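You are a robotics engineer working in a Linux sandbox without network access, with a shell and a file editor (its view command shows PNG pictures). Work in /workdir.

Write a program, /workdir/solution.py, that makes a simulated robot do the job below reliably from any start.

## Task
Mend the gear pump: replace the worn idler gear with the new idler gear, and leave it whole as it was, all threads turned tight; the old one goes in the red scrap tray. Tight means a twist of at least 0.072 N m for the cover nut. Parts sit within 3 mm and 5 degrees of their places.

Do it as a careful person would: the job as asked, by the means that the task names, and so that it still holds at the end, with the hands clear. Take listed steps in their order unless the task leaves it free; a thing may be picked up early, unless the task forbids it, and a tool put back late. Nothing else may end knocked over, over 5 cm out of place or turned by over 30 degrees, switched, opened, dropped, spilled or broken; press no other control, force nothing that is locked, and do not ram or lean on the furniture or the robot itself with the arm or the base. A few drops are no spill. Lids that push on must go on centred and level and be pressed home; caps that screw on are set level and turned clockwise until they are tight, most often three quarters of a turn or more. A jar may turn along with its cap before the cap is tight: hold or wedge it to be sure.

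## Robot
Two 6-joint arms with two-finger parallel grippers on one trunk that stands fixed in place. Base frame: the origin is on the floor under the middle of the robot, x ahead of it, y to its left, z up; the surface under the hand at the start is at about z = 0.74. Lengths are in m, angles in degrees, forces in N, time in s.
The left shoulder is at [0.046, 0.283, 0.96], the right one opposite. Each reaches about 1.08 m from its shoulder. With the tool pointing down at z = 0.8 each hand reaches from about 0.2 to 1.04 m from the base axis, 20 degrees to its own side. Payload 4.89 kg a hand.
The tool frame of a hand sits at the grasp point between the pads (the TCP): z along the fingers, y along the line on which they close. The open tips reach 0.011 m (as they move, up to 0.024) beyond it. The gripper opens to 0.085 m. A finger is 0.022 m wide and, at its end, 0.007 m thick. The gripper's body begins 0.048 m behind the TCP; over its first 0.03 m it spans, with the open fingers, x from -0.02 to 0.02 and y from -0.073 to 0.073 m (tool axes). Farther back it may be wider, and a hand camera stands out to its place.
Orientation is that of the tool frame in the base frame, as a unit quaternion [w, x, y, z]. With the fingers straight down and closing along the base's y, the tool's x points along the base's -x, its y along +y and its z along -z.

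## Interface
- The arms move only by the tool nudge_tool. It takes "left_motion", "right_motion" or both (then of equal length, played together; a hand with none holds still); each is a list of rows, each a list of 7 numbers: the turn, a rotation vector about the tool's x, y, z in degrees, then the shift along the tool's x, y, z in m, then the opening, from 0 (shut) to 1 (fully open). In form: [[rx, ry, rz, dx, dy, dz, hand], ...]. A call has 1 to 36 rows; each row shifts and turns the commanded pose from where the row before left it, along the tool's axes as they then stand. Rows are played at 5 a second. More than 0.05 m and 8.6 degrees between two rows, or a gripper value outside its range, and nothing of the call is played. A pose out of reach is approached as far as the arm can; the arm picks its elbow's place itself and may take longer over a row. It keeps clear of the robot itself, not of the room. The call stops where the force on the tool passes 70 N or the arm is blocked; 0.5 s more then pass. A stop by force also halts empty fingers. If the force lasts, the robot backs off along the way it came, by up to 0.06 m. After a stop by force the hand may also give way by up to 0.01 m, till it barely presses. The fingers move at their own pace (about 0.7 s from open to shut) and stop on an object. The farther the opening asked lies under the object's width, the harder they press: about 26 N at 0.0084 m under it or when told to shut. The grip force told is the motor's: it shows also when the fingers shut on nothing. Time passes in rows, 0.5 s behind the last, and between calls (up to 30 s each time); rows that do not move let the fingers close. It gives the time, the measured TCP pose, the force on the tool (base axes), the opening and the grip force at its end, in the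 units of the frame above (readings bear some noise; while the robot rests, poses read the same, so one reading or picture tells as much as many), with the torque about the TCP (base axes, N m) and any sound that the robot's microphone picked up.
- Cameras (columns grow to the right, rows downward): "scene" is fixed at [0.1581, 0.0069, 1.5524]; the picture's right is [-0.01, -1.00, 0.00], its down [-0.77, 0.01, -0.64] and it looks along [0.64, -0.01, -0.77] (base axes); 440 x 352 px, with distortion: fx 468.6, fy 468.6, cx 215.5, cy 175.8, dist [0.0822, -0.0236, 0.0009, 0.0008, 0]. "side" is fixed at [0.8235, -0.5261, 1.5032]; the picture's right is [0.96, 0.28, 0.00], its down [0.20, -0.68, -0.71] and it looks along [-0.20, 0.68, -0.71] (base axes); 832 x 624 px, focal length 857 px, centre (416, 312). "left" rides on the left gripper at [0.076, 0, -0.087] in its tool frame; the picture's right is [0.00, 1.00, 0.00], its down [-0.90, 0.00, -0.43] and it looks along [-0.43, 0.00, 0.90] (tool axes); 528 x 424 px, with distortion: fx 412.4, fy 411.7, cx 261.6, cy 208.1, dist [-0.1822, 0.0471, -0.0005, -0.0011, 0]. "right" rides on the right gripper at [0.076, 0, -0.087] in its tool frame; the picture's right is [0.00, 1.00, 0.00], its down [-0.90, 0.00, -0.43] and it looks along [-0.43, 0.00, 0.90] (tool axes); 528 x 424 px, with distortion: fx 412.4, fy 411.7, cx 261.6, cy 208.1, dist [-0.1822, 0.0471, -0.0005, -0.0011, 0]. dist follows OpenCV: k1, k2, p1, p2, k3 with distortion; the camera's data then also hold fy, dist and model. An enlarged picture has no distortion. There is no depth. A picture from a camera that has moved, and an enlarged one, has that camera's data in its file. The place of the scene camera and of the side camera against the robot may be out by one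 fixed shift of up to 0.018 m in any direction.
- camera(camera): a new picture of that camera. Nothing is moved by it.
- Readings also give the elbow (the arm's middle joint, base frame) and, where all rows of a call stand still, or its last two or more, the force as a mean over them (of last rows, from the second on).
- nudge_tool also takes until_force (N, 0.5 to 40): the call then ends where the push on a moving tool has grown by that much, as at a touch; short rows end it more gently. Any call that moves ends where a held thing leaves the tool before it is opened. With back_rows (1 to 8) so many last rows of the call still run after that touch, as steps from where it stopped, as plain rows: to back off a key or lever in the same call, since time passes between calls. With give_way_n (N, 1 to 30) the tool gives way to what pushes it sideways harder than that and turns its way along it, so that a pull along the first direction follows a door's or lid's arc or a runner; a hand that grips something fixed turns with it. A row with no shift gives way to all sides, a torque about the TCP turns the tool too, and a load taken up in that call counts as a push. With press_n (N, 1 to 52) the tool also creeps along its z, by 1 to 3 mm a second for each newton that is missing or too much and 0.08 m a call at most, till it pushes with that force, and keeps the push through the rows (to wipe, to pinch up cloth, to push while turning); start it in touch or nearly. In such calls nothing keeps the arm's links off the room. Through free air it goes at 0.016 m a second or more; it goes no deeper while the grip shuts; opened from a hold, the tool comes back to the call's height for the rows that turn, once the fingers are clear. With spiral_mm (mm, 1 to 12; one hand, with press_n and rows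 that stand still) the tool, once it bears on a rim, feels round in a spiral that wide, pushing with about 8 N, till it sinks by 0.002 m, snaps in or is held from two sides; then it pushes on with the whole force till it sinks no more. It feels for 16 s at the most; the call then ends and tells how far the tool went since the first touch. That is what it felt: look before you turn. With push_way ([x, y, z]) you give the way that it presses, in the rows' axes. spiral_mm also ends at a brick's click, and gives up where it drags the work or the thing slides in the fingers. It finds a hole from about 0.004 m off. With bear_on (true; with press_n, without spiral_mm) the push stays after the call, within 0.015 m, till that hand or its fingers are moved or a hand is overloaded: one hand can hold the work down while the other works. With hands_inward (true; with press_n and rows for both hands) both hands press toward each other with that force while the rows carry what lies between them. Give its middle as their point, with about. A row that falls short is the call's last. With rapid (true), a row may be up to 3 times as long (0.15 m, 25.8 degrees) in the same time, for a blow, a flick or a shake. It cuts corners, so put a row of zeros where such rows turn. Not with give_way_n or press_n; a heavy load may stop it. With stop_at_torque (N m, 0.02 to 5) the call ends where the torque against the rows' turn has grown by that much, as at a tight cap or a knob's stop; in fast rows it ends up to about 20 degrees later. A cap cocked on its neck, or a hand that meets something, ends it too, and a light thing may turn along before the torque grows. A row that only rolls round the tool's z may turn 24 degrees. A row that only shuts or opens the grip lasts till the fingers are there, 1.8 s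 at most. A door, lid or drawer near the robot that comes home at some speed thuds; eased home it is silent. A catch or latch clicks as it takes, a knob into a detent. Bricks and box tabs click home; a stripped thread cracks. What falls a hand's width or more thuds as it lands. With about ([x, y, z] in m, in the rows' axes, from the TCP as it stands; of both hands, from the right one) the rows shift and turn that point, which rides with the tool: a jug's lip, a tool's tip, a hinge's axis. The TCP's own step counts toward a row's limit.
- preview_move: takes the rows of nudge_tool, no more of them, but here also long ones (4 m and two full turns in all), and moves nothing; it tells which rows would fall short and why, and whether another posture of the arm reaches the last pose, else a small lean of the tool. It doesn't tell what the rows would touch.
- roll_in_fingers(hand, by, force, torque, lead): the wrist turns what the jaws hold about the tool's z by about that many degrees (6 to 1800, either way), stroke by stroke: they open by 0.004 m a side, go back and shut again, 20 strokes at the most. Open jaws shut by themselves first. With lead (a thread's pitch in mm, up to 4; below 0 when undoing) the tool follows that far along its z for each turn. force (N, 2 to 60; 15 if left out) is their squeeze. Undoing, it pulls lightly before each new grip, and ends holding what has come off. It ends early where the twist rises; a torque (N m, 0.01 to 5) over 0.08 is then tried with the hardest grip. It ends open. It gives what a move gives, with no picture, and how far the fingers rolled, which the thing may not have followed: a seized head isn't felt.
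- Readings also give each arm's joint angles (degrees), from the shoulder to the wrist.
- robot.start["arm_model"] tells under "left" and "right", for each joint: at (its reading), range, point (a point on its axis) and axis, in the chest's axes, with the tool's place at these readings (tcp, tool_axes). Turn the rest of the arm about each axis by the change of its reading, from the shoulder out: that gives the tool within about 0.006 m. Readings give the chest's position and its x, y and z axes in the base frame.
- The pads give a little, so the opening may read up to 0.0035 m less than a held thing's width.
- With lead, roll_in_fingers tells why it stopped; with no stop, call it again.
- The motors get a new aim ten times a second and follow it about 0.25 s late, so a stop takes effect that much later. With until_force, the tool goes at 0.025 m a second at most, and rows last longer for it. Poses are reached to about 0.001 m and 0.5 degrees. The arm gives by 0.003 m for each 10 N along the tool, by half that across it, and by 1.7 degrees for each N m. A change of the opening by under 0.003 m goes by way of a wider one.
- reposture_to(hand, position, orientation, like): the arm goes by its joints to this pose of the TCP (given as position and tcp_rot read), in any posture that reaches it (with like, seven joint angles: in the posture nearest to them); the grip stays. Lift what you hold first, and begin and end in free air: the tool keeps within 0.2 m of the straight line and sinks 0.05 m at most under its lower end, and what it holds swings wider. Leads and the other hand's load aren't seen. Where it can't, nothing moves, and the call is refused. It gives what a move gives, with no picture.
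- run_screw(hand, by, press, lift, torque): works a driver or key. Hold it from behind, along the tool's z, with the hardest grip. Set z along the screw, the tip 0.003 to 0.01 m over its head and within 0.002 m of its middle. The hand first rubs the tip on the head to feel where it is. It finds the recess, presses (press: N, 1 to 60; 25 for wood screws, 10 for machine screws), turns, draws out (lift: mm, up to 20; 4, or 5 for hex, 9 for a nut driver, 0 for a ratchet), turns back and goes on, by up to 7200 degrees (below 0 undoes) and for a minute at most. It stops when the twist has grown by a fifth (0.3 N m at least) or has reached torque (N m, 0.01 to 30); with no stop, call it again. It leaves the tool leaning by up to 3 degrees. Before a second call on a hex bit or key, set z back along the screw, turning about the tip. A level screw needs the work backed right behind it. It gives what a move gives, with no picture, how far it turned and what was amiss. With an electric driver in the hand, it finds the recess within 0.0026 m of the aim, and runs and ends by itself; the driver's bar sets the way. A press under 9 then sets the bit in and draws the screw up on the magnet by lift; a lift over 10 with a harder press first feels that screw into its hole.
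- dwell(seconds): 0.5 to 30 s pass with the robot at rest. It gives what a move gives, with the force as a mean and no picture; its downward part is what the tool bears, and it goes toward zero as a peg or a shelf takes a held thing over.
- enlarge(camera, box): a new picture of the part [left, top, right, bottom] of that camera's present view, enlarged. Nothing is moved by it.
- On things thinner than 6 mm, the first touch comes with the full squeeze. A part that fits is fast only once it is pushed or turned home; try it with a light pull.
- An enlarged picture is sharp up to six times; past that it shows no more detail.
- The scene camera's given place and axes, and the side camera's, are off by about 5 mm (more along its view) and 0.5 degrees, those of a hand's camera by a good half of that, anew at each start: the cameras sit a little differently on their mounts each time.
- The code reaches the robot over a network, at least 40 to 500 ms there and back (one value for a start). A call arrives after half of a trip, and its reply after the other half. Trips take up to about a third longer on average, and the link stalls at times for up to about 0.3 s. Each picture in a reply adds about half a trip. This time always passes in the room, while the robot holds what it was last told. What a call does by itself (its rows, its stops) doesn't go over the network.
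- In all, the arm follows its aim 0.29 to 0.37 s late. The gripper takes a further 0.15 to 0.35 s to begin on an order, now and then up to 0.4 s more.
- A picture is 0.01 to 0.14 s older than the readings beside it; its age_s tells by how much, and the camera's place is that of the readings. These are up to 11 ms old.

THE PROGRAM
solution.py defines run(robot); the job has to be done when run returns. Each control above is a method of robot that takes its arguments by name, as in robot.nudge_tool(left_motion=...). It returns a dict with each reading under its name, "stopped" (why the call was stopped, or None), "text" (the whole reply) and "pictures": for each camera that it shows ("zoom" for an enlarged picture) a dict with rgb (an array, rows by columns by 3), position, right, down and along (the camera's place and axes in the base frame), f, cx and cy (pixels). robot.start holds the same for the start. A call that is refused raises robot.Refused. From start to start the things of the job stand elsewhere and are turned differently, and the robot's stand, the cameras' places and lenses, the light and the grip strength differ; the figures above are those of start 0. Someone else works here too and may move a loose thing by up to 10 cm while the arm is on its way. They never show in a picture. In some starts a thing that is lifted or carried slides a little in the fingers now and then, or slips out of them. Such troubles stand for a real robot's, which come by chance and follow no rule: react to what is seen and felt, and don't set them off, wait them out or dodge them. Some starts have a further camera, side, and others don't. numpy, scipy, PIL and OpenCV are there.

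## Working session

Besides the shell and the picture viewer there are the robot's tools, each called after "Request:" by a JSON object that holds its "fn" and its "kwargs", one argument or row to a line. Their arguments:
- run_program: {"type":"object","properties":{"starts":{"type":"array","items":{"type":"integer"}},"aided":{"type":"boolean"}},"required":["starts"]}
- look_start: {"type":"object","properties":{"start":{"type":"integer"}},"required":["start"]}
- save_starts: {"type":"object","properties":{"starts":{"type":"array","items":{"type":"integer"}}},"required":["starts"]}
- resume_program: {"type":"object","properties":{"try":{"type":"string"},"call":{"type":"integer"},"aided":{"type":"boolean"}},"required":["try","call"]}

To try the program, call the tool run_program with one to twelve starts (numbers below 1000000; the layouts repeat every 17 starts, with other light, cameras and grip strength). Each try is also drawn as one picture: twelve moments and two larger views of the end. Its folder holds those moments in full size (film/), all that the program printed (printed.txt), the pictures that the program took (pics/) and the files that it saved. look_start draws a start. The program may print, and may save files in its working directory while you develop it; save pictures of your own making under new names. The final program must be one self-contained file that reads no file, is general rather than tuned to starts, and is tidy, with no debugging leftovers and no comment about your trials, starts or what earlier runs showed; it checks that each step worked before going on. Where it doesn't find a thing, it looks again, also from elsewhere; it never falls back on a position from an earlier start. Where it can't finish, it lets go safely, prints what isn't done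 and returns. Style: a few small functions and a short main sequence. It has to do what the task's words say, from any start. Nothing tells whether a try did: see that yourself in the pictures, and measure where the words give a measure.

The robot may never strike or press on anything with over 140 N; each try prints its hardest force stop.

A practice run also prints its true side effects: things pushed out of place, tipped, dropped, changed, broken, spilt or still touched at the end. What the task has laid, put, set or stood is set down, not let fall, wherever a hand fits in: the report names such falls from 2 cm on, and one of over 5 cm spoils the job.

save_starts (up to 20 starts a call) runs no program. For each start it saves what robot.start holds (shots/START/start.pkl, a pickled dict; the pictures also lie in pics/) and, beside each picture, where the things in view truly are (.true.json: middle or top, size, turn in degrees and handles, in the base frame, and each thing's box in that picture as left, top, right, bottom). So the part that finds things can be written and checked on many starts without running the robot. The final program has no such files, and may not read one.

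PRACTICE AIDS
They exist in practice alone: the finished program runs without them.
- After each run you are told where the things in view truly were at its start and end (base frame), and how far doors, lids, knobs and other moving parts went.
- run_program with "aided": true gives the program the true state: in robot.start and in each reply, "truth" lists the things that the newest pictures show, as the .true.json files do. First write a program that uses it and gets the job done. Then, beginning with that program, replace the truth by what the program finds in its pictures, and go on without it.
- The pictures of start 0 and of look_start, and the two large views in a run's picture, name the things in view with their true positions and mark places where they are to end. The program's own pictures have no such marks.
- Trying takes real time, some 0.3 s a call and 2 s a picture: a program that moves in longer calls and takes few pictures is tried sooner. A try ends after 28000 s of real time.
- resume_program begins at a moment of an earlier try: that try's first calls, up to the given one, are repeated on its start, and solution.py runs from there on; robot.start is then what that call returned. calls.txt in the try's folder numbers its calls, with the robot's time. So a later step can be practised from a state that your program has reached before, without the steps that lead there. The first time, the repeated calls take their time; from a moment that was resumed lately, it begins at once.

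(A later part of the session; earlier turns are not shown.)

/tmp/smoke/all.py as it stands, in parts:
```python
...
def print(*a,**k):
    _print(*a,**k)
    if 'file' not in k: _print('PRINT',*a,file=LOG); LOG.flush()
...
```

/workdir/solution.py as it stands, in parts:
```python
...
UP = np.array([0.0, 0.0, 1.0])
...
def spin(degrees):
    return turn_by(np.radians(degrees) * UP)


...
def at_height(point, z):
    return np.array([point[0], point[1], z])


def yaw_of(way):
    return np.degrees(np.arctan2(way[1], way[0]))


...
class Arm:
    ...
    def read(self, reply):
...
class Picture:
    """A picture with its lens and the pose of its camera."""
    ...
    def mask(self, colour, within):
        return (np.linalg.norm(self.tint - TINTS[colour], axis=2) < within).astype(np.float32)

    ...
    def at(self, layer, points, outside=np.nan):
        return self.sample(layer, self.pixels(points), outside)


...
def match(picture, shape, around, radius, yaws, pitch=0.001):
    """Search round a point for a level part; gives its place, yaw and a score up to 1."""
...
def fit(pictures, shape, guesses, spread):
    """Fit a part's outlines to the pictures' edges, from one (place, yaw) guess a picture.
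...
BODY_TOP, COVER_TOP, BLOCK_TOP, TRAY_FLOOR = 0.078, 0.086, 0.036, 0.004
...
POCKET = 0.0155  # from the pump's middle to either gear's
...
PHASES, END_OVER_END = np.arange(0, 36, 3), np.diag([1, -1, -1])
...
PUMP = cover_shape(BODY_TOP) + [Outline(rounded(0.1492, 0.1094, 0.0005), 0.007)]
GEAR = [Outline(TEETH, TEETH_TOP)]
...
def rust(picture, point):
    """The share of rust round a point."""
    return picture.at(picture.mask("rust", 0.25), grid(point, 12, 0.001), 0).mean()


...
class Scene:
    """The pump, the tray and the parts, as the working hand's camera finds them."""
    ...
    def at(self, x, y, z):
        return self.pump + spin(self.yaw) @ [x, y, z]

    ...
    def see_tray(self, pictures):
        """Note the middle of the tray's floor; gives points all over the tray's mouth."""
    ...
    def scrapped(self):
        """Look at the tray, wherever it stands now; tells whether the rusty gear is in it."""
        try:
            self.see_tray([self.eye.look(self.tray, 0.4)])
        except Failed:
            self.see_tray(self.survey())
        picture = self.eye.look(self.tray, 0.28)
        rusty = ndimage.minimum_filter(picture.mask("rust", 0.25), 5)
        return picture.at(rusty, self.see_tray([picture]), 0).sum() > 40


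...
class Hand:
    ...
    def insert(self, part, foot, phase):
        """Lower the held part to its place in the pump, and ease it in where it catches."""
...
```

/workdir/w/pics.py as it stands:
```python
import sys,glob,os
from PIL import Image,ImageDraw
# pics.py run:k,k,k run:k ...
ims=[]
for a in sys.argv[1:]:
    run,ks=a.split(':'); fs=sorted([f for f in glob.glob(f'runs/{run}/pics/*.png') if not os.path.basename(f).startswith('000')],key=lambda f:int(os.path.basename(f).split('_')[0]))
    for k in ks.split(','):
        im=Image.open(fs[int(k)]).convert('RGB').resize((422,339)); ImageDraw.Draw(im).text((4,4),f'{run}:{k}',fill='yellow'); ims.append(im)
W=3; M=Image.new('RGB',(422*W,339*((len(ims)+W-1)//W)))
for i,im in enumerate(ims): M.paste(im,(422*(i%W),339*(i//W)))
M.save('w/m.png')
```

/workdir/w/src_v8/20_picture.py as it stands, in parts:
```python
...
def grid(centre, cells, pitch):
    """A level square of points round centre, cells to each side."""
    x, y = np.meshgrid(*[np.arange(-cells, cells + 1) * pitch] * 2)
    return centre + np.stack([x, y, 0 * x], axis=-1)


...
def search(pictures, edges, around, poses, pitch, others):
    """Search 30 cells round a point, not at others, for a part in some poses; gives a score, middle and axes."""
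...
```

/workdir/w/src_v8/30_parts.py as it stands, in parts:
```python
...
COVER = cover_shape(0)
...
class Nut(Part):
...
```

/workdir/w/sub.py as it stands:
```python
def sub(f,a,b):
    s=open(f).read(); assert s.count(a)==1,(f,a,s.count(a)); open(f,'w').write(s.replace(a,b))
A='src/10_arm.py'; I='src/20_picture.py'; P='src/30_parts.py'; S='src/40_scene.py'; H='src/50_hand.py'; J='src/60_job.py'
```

View /workdir/w/m.png

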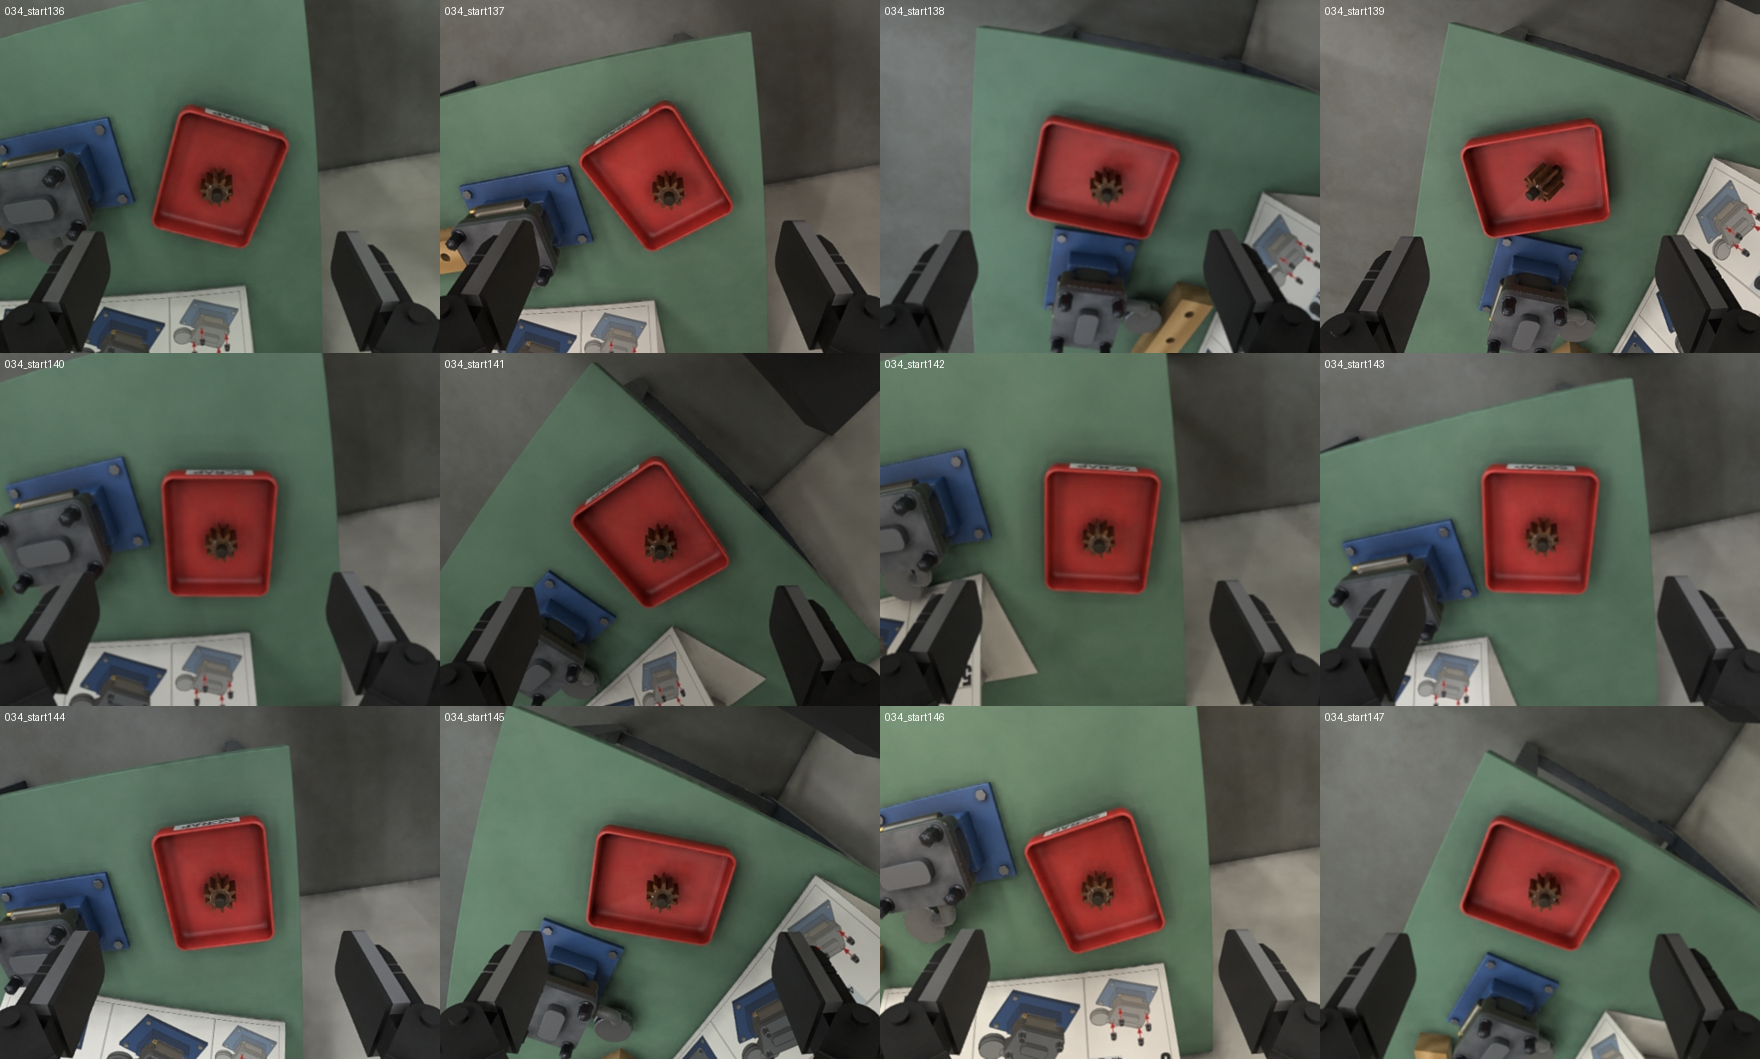

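```bash
cd /workdir && python w/pics.py 034_start146:41,42,43,44,45,47,24,25,26 034_start136:23,24,25 034_start138:17,18,19 && echo ok
```

```text
ok
```

View /workdir/w/m.png

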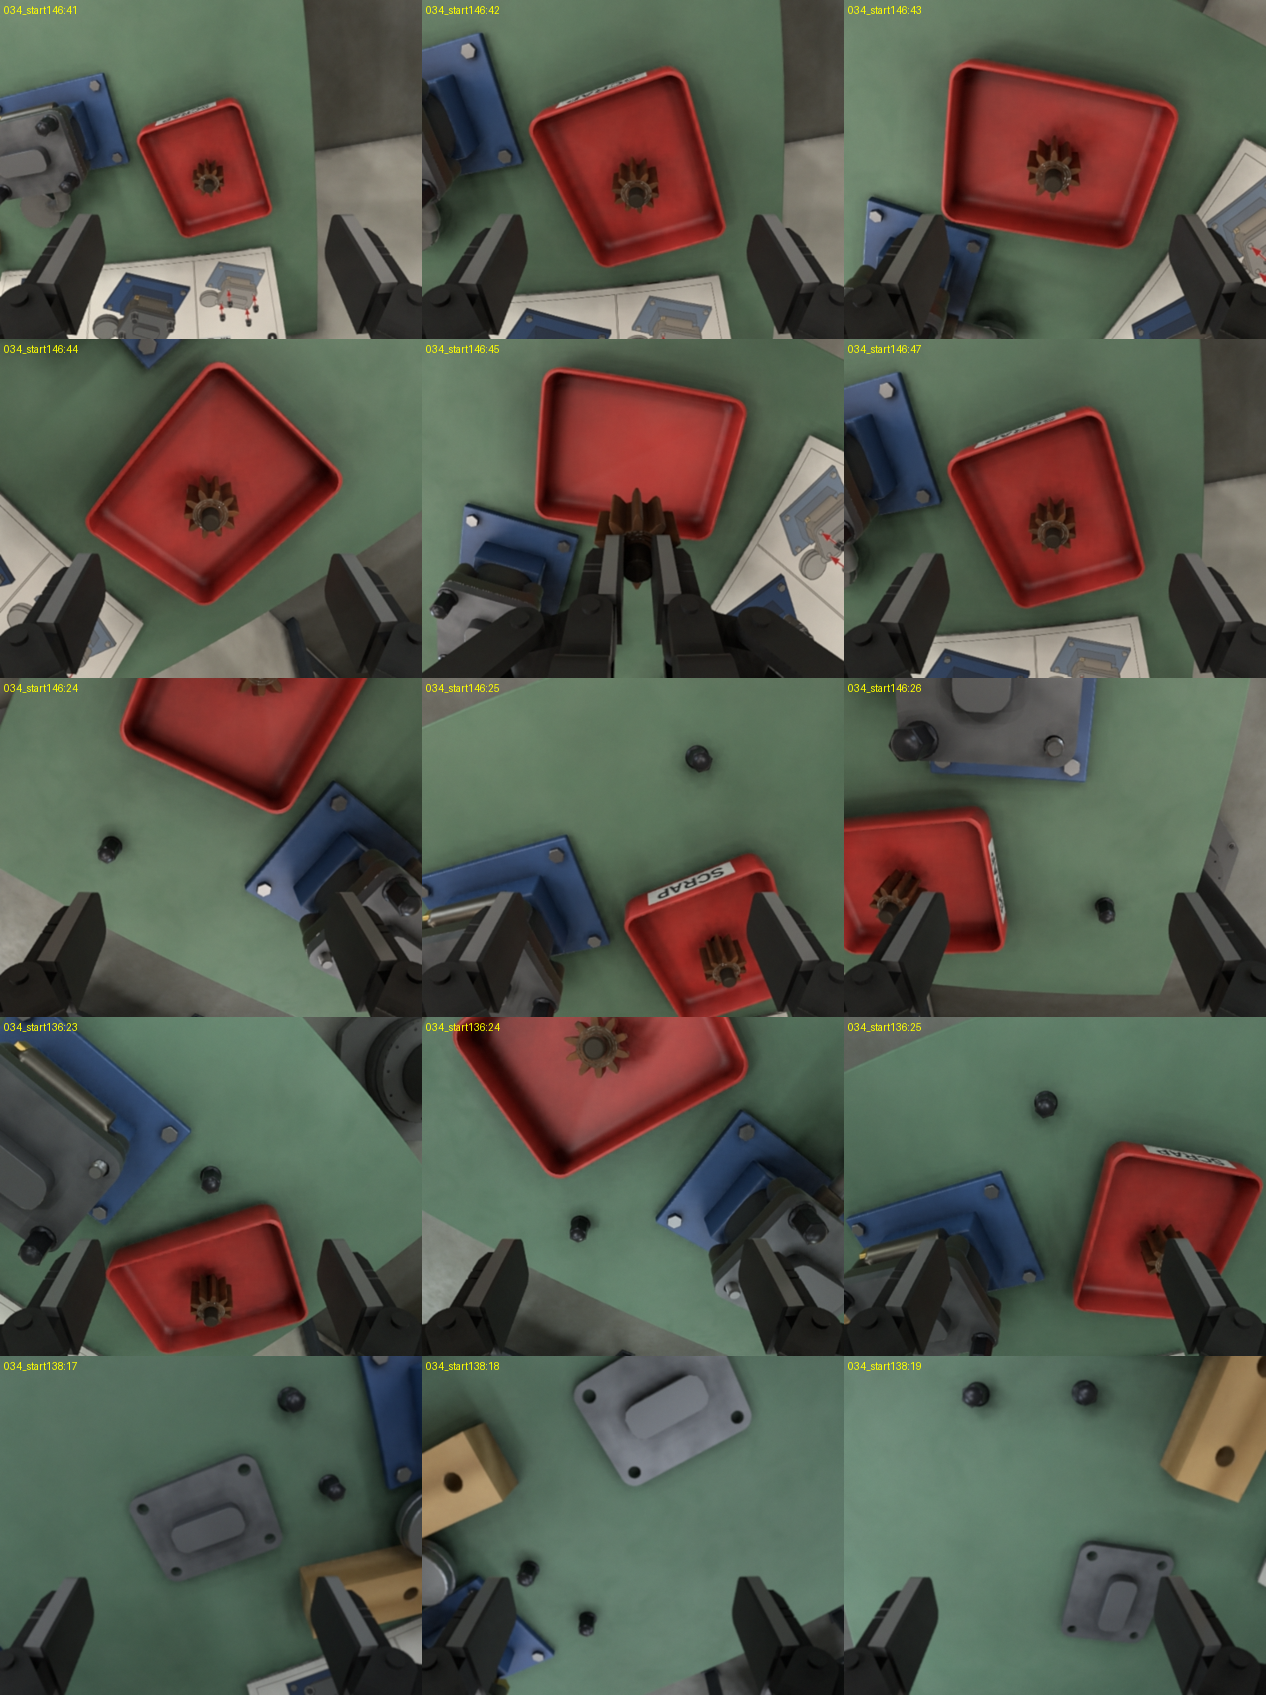

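```bash
cd /workdir && ls runs/034_start146/pics | tail -6; cat runs/034_start146/pics/$(ls runs/034_start146/pics | grep json | tail -1) | head -c 900; echo; cat > w/t49.py <<'E'
import sys,glob,os,json,numpy as np
sys.path.insert(0,'.')
from PIL import Image
import solution as S
from scipy import ndimage
def load(f):
    d=json.load(open(f[:-4]+'.json')); d['rgb']=np.array(Image.open(f).convert('RGB')); return d
def pics(run): return sorted([f for f in glob.glob(f'{run}/pics/*.png') if not os.path.basename(f).startswith('000')],key=lambda f:int(os.path.basename(f).split('_')[0]))
if __name__=='__main__':
  for run in sorted(glob.glob('runs/034_*')+glob.glob('runs/02[589]_*')):
    fs=pics(run)
    if len(fs)<20: continue
    out=[]
    for f in [fs[-1]]+([fs[42]] if run.endswith('146') else []):
        p=S.Picture(load(f)); sc=S.Scene.__new__(S.Scene); 
        sc.pump=S.at_height(p.position+p.axes[:,2]*0.28,0.74)
        try: pts=sc.see_tray([p])
        except S.Failed: out.append('no tray'); continue
        out.append([int(p.at(ndimage.minimum_filter(p.mask('rust',w),k),pts,0).sum()) for w,k in ((0.25,5),(0.25,3),(0.3,5),(0.35,5))])
    print(run,out)
E
python w/t49.py
```

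```text
533_right.json
533_right.png
540_right.json
540_right.png
542_right.json
542_right.png
{"position": [0.5274, 0.0642, 0.9932], "right": [-0.5651, 0.825, 0.0043], "down": [0.745, 0.5081, 0.4321], "along": [0.3543, 0.2474, -0.9018], "f": 412.4, "cx": 261.6, "cy": 208.1, "fy": 411.7, "dist": [-0.1822, 0.0471, -0.0005, -0.0011, 0], "model": "radial", "age_s": 0.046}
runs/025_start100 [[66, 111, 89, 109]]
runs/025_start101 [[51, 103, 112, 165]]
runs/025_start102 [[62, 106, 91, 126]]
runs/025_start103 [[44, 90, 91, 137]]
runs/025_start104 [[62, 107, 90, 110]]
runs/025_start105 [[62, 106, 88, 99]]
runs/025_start106 [[77, 113, 104, 147]]
runs/025_start107 [[59, 100, 85, 123]]
runs/025_start108 [[4, 57, 21, 58]]
runs/025_start110 [[65, 104, 92, 134]]
runs/025_start111 [[68, 106, 93, 113]]
runs/028_start112 [[179, 218, 206, 248]]
runs/028_start113 [[70, 108, 91, 107]]
runs/028_start114 [[59, 107, 79, 98]]
runs/028_start115 [[64, 110, 92, 112]]
runs/028_start116 [[65, 115, 96, 116]]
runs/028_start117 [[69, 108, 90, 111]]
runs/028_start118 [[54, 99, 90, 128]]
runs/028_start119 [[69, 106, 94, 136]]
runs/028_start120 [[51, 95, 85, 119]]
runs/028_start121 [[69, 117, 93, 131]]
runs/028_start122 [[72, 112, 86, 106]]
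runs/028_start123 [[54, 98, 95, 124]]
runs/029_start124 [[54, 94, 88, 123]]
runs/029_start125 [[52, 91, 78, 120]]
runs/029_start126 [[60, 103, 97, 137]]
runs/029_start127 [[71, 122, 117, 180]]
runs/029_start128 [[57, 98, 92, 110]]
runs/029_start129 [[73, 115, 103, 144]]
runs/029_start130 [[57, 102, 79, 109]]
runs/029_start131 [[72, 111, 96, 112]]
runs/029_start132 [[51, 97, 81, 103]]
runs/029_start133 [[65, 103, 81, 102]]
runs/029_start134 [[58, 102, 87, 104]]
runs/029_start135 [[64, 101, 93, 127]]
runs/034_start136 [[52, 98, 90, 133]]
runs/034_start137 [[68, 112, 97, 133]]
runs/034_start138 [[77, 116, 98, 115]]
runs/034_start139 [[50, 94, 91, 147]]
runs/034_start140 [[58, 99, 91, 130]]
runs/034_start141 [[51, 95, 76, 127]]
runs/034_start142 [[56, 100, 89, 134]]
runs/034_start143 [[60, 99, 100, 138]]
runs/034_start144 [[67, 110, 116, 162]]
runs/034_start145 [[50, 96, 76, 96]]
runs/034_start146 [[38, 87, 85, 142], [38, 87, 86, 144]]
runs/034_start147 [[61, 107, 85, 109]]
```

```bash
cd /workdir && cat > w/t50.py <<'E'
import sys,glob,os,json,numpy as np,pickle
sys.path.insert(0,'.'); sys.path.insert(0,'w')
from t49 import *
from multiprocessing import Pool
SET=[(0.25,5),(0.25,3),(0.3,5),(0.3,3),(0.3,4),(0.35,5),(0.35,7)]
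def one(run):
    res=[]
    fs=pics(run)
    for k,f in enumerate(fs):
        d=json.load(open(f[:-4]+'.json')); pos=np.array(d['position']); al=np.array(d['along'])
        dist=(pos[2]-0.744)/-al[2]
        if abs(dist-0.28)>0.012: continue
        p=S.Picture(load(f)); sc=S.Scene.__new__(S.Scene); sc.pump=S.at_height(pos+al*dist,0.74)
        try: pts=sc.see_tray([p])
        except S.Failed: continue
        if np.linalg.norm((sc.tray-sc.pump)[:2])>0.03: continue
        res.append((run,k,[int(p.at(ndimage.minimum_filter(p.mask('rust',w),n),pts,0).sum()) for w,n in SET]))
    return res
runs=[r for r in sorted(glob.glob('runs/0[123]*')) if int(r[5:8])>=17]
R=[x for r in Pool(6).map(one,runs) for x in r]
pickle.dump(R,open('w/trays.pkl','wb'))
A=np.array([r[2] for r in R]); print(len(A),SET)
full=A[:,5]>30
print('full',full.sum()); print(np.percentile(A[full],[0,1,5,50,100],axis=0).astype(int))
print('empty',(~full).sum()); print(np.percentile(A[~full],[0,50,95,99,100],axis=0).astype(int))
for i in np.argsort(A[:,5]*full+1000*~full)[:6]: print(R[i])
for i in np.argsort(-A[:,3]*~full)[:6]: print(R[i])
E
time python w/t50.py
```

```text
255 [(0.25, 5), (0.25, 3), (0.3, 5), (0.3, 3), (0.3, 4), (0.35, 5), (0.35, 7)]
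full 167
[[  4   9   8  16  10  35  18]
 [ 41  83  73 118  95  95  58]
 [ 47  90  78 123  99 101  67]
 [ 62 105  93 134 113 127  93]
 [202 238 226 261 241 250 223]]
empty 88
[[ 0  0  0  0  0  0  0]
 [ 0  0  0  0  0  0  0]
 [ 0  0  0  2  0  0  0]
 [ 0  1  0  5  1  8  4]
 [ 6 11  7 13  8 15  7]]
('runs/020_start61', 27, [4, 9, 8, 16, 10, 35, 18])
('runs/034_start145', 27, [51, 93, 74, 121, 97, 94, 60])
('runs/025_start105', 13, [57, 102, 80, 125, 99, 97, 62])
('runs/029_start132', 13, [48, 92, 72, 118, 95, 98, 56])
('runs/029_start133', 13, [66, 105, 79, 119, 96, 98, 67])
('runs/028_start114', 42, [59, 105, 79, 126, 100, 99, 70])
('runs/022_start80', 17, [6, 11, 7, 13, 8, 8, 4])
('runs/029_start131', 10, [0, 0, 0, 4, 0, 0, 0])
('runs/021_start70', 10, [0, 0, 0, 2, 0, 0, 0])
('runs/021_start63', 14, [0, 0, 0, 2, 0, 0, 0])
('runs/028_start121', 10, [0, 0, 0, 2, 0, 15, 7])
('runs/034_start138', 10, [0, 0, 0, 2, 0, 0, 0])
real	1m4.900s
user	1m58.164s
sys	0m9.307s
```

```bash
cd /workdir && python w/pics.py 020_start61:26,27,28 022_start80:16,17,18 && grep -n "scrapped\|PRINT" runs/020_start61/log.txt runs/022_start80/log.txt | cut -c1-160 | head -20; python - <<'E'
import pickle,numpy as np
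R=pickle.load(open('/workdir/w/trays.pkl','rb')); A=np.array([r[2] for r in R])
print(np.sort(A[:,3])[80:100])
E
```

```text
[  1   2   2   2   2   2   4  13  16 118 119 120 121 121 122 122 123 123
 123 123]Traceback (most recent call last):
  File "/workdir/w/pics.py", line 8, in <module>
    im=Image.open(fs[int(k)]).convert('RGB').resize((422,339)); ImageDraw.Draw(im).text((4,4),f'{run}:{k}',fill='yellow'); ims.append(im)
                  ~~^^^^^^^^
IndexError: list index out of range
```

View /workdir/w/m.png

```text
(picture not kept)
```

```bash
cd /workdir && python w/pics.py 020_start61:27 022_start80:17 029_start131:10; grep -n "scrapped\|PRINT" runs/020_start61/log.txt runs/022_start80/log.txt | cut -c1-160 | head -20
```

```text
runs/020_start61/log.txt:66:PRINT take_off, nut 1: it slipped out of the fingers
runs/020_start61/log.txt:283:PRINT take_off, nut 4: it slipped out of the fingers
runs/020_start61/log.txt:350:  > scrapped
runs/020_start61/log.txt:355:  = scrapped False [631.2 131.9 744.4]
runs/020_start61/log.txt:371:PRINT scrap, the worn gear: it slipped out of the fingers
runs/020_start61/log.txt:403:PRINT scrap, the worn gear: it found nothing to bear on
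runs/020_start61/log.txt:415:PRINT scrap, the worn gear: it found nothing to bear on
runs/020_start61/log.txt:429:PRINT scrap, the worn gear: it found nothing to bear on
runs/020_start61/log.txt:443:PRINT scrap, the worn gear: it found nothing to bear on
runs/020_start61/log.txt:456:PRINT scrap, the worn gear: it found nothing to bear on
runs/020_start61/log.txt:469:PRINT scrap, the worn gear: it found nothing to bear on
runs/020_start61/log.txt:480:PRINT scrap, the worn gear: it found nothing to bear on
runs/020_start61/log.txt:481:PRINT Stopped: the worn gear failed again and again. Not done: scrap, the worn gear; put_in, the new gear; put_in, the cover; screw
runs/020_start61/log.txt:495:PRINT withdrawing: it found nothing to bear on
runs/022_start80/log.txt:120:PRINT take_off, nut 2: it slipped out of the fingers
runs/022_start80/log.txt:323:  > scrapped
runs/022_start80/log.txt:328:  = scrapped False [447.5 382.1 746.6]
runs/022_start80/log.txt:344:PRINT scrap, the worn gear: it slipped out of the fingers
runs/022_start80/log.txt:376:  > scrapped
runs/022_start80/log.txt:382:  = scrapped True [447.7 382.4 746.6]
```

View /workdir/w/m.png

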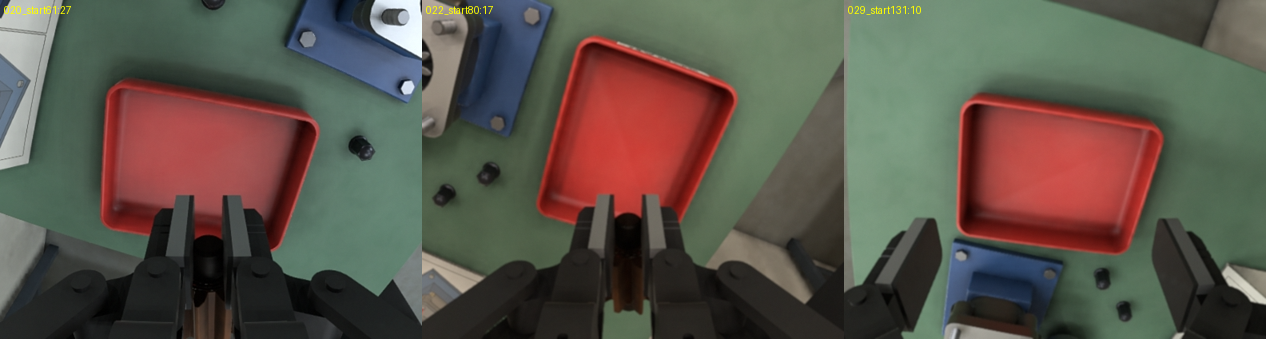

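```bash
cd /workdir && python - <<'E'
import sys; sys.path.insert(0,'w')
from sub import *
sub(S,'''ndimage.minimum_filter(picture.mask("rust", 0.25), 5)''','''ndimage.minimum_filter(picture.mask("rust", 0.25), 3)''')
sub(S,'''0).sum() > 40''','''0).sum() > 30''')
E
cat src/*.py > solution.py
cat > w/t51.py <<'E'
import sys,glob,os,json,numpy as np,pickle
sys.path.insert(0,'.'); sys.path.insert(0,'w')
from t49 import *
from solution import *
from multiprocessing import Pool
import cv2; cv2.setNumThreads(1)
def one(run):
    fs=pics(run); o={'run':run[5:],'n':len(fs),'printed':open(run+'/printed.txt').read().count(':')}
    P=[Picture(load(f)) for f in fs]
    aim=P[0].position+P[0].axes[:,2]*0.34
    place,yaw,score=max((match(P[0],PUMP,at_height(aim,z),0.11,np.arange(0,180,3),0.0015) for z in (0.73,0.74,0.75)),key=lambda f:f[2])
    o['pump']=score; pump=at_height(place,0.74); p0,a0=P[7].position.copy(),P[7].axes.copy()
    for h in (0,0,0,0.01):
        g=[match(p,PUMP,pump,0.015,yaw+np.arange(-3,4))[:2] for p in P[:8]]
        pump,axes,share=fit(P[:8],PUMP,g,[0.01,0.01,h,0,0,0.05,0.003,0.003,0.008]+[0.005]*3); yaw=yaw_of(axes[:,0])
    o['share']=share; d,T=a0.T@(P[7].position-p0),a0.T@P[7].axes
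    for p in P[8:]: p.position,p.axes=p.position+p.axes@d,p.axes@T
    if len(fs)!=28: return o
    at=lambda x,y,z: pump+spin(yaw)@[x,y,z]
    tops=sorted((at(x,0,BODY_TOP) for x in (-POCKET,POCKET)),key=lambda t:rust(P[8],t))
    o['rust drive'],o['rust idler']=[rust(P[8],t) for t in tops]
    def aimed(a,b,z):
        return np.mean([p.position+p.axes[:,2]*(z-p.position[2])/p.axes[2,2] for p in (a,b)],axis=0)
    def loc(name,pp,shape,around,radius,yaws,tilt=0):
        m=[match(p,shape,around,radius,yaws) for p in pp]
        pl,ax,sh=fit(pp,shape,[f[:2] for f in m],[0.003,0.003,0.005,tilt,tilt,0.1]); o[name+' score']=min(f[2] for f in m); o[name+' share']=sh; return pl
    pl=loc('worn',P[11:13],GEAR,tops[1]-0.04*UP,0.028,PHASES); o['worn rust']=np.mean([rust(p,pl+0.038*UP) for p in P[11:13]])
    pl=loc('new',P[16:18],GEAR,at_height(aimed(P[16],P[17],0.79),0.764),0.028,PHASES); o['new rust']=np.mean([rust(p,pl+0.038*UP) for p in P[16:18]])
    return o
runs=[r for r in sorted(glob.glob('runs/034_*')+glob.glob('runs/02[589]_*')) if len(pics(r))>=20]
print([(r[-3:],len(pics(r)),open(r+'/printed.txt').read().count(':')) for r in runs])
E
python w/t51.py
```

```text
[('100', 28, 0), ('101', 28, 0), ('102', 28, 0), ('103', 28, 0), ('104', 28, 0), ('105', 28, 0), ('106', 40, 1), ('107', 28, 0), ('108', 296, 10), ('110', 28, 0), ('111', 28, 0), ('112', 64, 2), ('113', 28, 0), ('114', 43, 1), ('115', 28, 0), ('116', 36, 4), ('117', 40, 1), ('118', 28, 0), ('119', 72, 3), ('120', 28, 0), ('121', 28, 0), ('122', 28, 0), ('123', 28, 0), ('124', 40, 1), ('125', 28, 0), ('126', 28, 0), ('127', 28, 0), ('128', 28, 0), ('129', 57, 1), ('130', 28, 0), ('131', 28, 0), ('132', 28, 0), ('133', 32, 2), ('134', 28, 0), ('135', 28, 0), ('136', 43, 1), ('137', 28, 0), ('138', 40, 1), ('139',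 30, 1), ('140', 28, 0), ('141', 28, 0), ('142', 28, 0), ('143', 28, 0), ('144', 30, 1), ('145', 28, 0), ('146', 48, 1), ('147', 30, 1)]
```

```bash
cd /workdir && python - <<'E'
s=open('w/t51.py').read()
s=s[:s.rindex("print([")]
s=s.replace("    return o\nruns","""    cov=aimed(P[18],P[19],0.744); 
    m=[match(p,COVER,at_height(cov,0.74),0.045,yaw+np.arange(-90,90,3)) for p in P[18:20]]
    o['cover score']=min(f[2] for f in m); o['cover share']=fit(P[18:20],COVER,[f[:2] for f in m],[0.003,0.003,0.005,0.1,0.1,0.1])[2]
    nut=Nut('n',pump,0,0); N=[]
    for k in (20,22,24):
        pp=P[k:k+2]; around=aimed(*pp,0.75)
        _,mid,_=search(pp,nut.edges,around+0.014*UP,nut.POSES,0.001,[]); sc,mid,ax=search(pp,nut.edges,mid,nut.POSES,0.0004,[])
        li=np.mean([p.at(p.light,grid(mid,4,0.001),1) for p in pp]); gr=np.mean([p.at(p.mask('grey',0.25),grid(mid,4,0.001),0) for p in pp]); N.append((li,gr,sc-0.45-0.2*li))
    N=np.array(N); o['nut light']=N[:,0].max(); o['nut grey']=N[:,1].min(); o['nut score excess']=N[:,2].min()
    return o
runs""")
s=s.replace("P[16:18],GEAR,at_height(aimed(P[16],P[17],0.79)","P[14:16],GEAR,at_height(aimed(P[14],P[15],0.79)").replace("for p in P[16:18]","for p in P[14:16]")
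s=s.replace("aimed(P[18],P[19]","aimed(P[16],P[17]").replace("P[18:20]","P[16:18]").replace("(20,22,24)","(18,20,22,24)")
s=s.replace("    pl=loc('worn',P[11:13],GEAR,tops[1]-0.04*UP,0.028,PHASES); o['worn rust']=np.mean([rust(p,pl+0.038*UP) for p in P[11:13]])\n","")
s+='''R=Pool(6).map(one,runs); pickle.dump(R,open('w/margins.pkl','wb'))
for k in max(R,key=len):
    if k in ('run','n','printed'): continue
    v=sorted((r[k],r['run']) for r in R if k in r); a=np.array([x[0] for x in v])
    print(f'{k:18s} n={len(a)} min {a[0]:.2f} ({v[0][1]}) 2nd {a[1]:.2f} median {np.median(a):.2f} max {a[-1]:.2f} ({v[-1][1]})')
'''
open('w/t51.py','w').write(s)
E
grep camera runs/034_start137/calls.txt | awk '{printf "%d:%d ", NR-1, $2}'; echo; export OMP_NUM_THREADS=1 OPENBLAS_NUM_THREADS=1; time timeout 570 python w/t51.py
```

```text
0:5 1:9 2:12 3:16 4:19 5:22 6:26 7:29 8:411 9:414 10:417 11:440 12:454 13:456 14:460 15:463 16:501 17:504 18:541 19:544 20:665 21:668 22:782 23:785 24:908 25:910 26:1026 27:1029 
pump               n=47 min 0.52 (034_start147) 2nd 0.52 median 0.57 max 0.62 (028_start119)
share              n=47 min 0.55 (025_start101) 2nd 0.59 median 0.64 max 0.68 (025_start104)
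rust drive         n=31 min 0.00 (025_start102) 2nd 0.00 median 0.00 max 0.00 (029_start125)
rust idler         n=31 min 0.49 (029_start127) 2nd 0.50 median 0.60 max 0.70 (029_start132)
new score          n=31 min 0.65 (025_start107) 2nd 0.65 median 0.71 max 0.75 (029_start132)
new share          n=31 min 0.81 (029_start135) 2nd 0.89 median 0.93 max 0.97 (025_start110)
new rust           n=31 min 0.00 (028_start121) 2nd 0.00 median 0.01 max 0.02 (028_start118)
cover score        n=31 min 0.81 (029_start126) 2nd 0.82 median 0.85 max 0.90 (025_start110)
cover share        n=31 min 0.96 (025_start102) 2nd 0.96 median 0.98 max 1.00 (028_start115)
nut light          n=31 min 0.45 (025_start100) 2nd 0.47 median 0.50 max 0.53 (029_start135)
nut grey           n=31 min 0.96 (029_start134) 2nd 0.96 median 0.98 max 1.00 (029_start127)
nut score excess   n=31 min 0.27 (025_start101) 2nd 0.30 median 0.35 max 0.37 (025_start104)
real	6m10.936s
user	12m6.470s
sys	0m6.421s
```

```bash
cd /workdir && cat src/*.py > solution.py && cp -r src w/src_v9 && cp solution.py w/final_v9.py && diff w/final_v8.py solution.py; grep -n "open(\|pickle\|truth\|import " solution.py
```

```text
885,886c885,886
<         rusty = ndimage.minimum_filter(picture.mask("rust", 0.25), 5)
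<         return picture.at(rusty, self.see_tray([picture]), 0).sum() > 40
---
>         rusty = ndimage.minimum_filter(picture.mask("rust", 0.25), 3)
>         return picture.at(rusty, self.see_tray([picture]), 0).sum() > 30
2:import cv2
3:import numpy as np
4:from scipy import ndimage
5:from scipy.optimize import least_squares
6:from scipy.spatial.transform import Rotation
```

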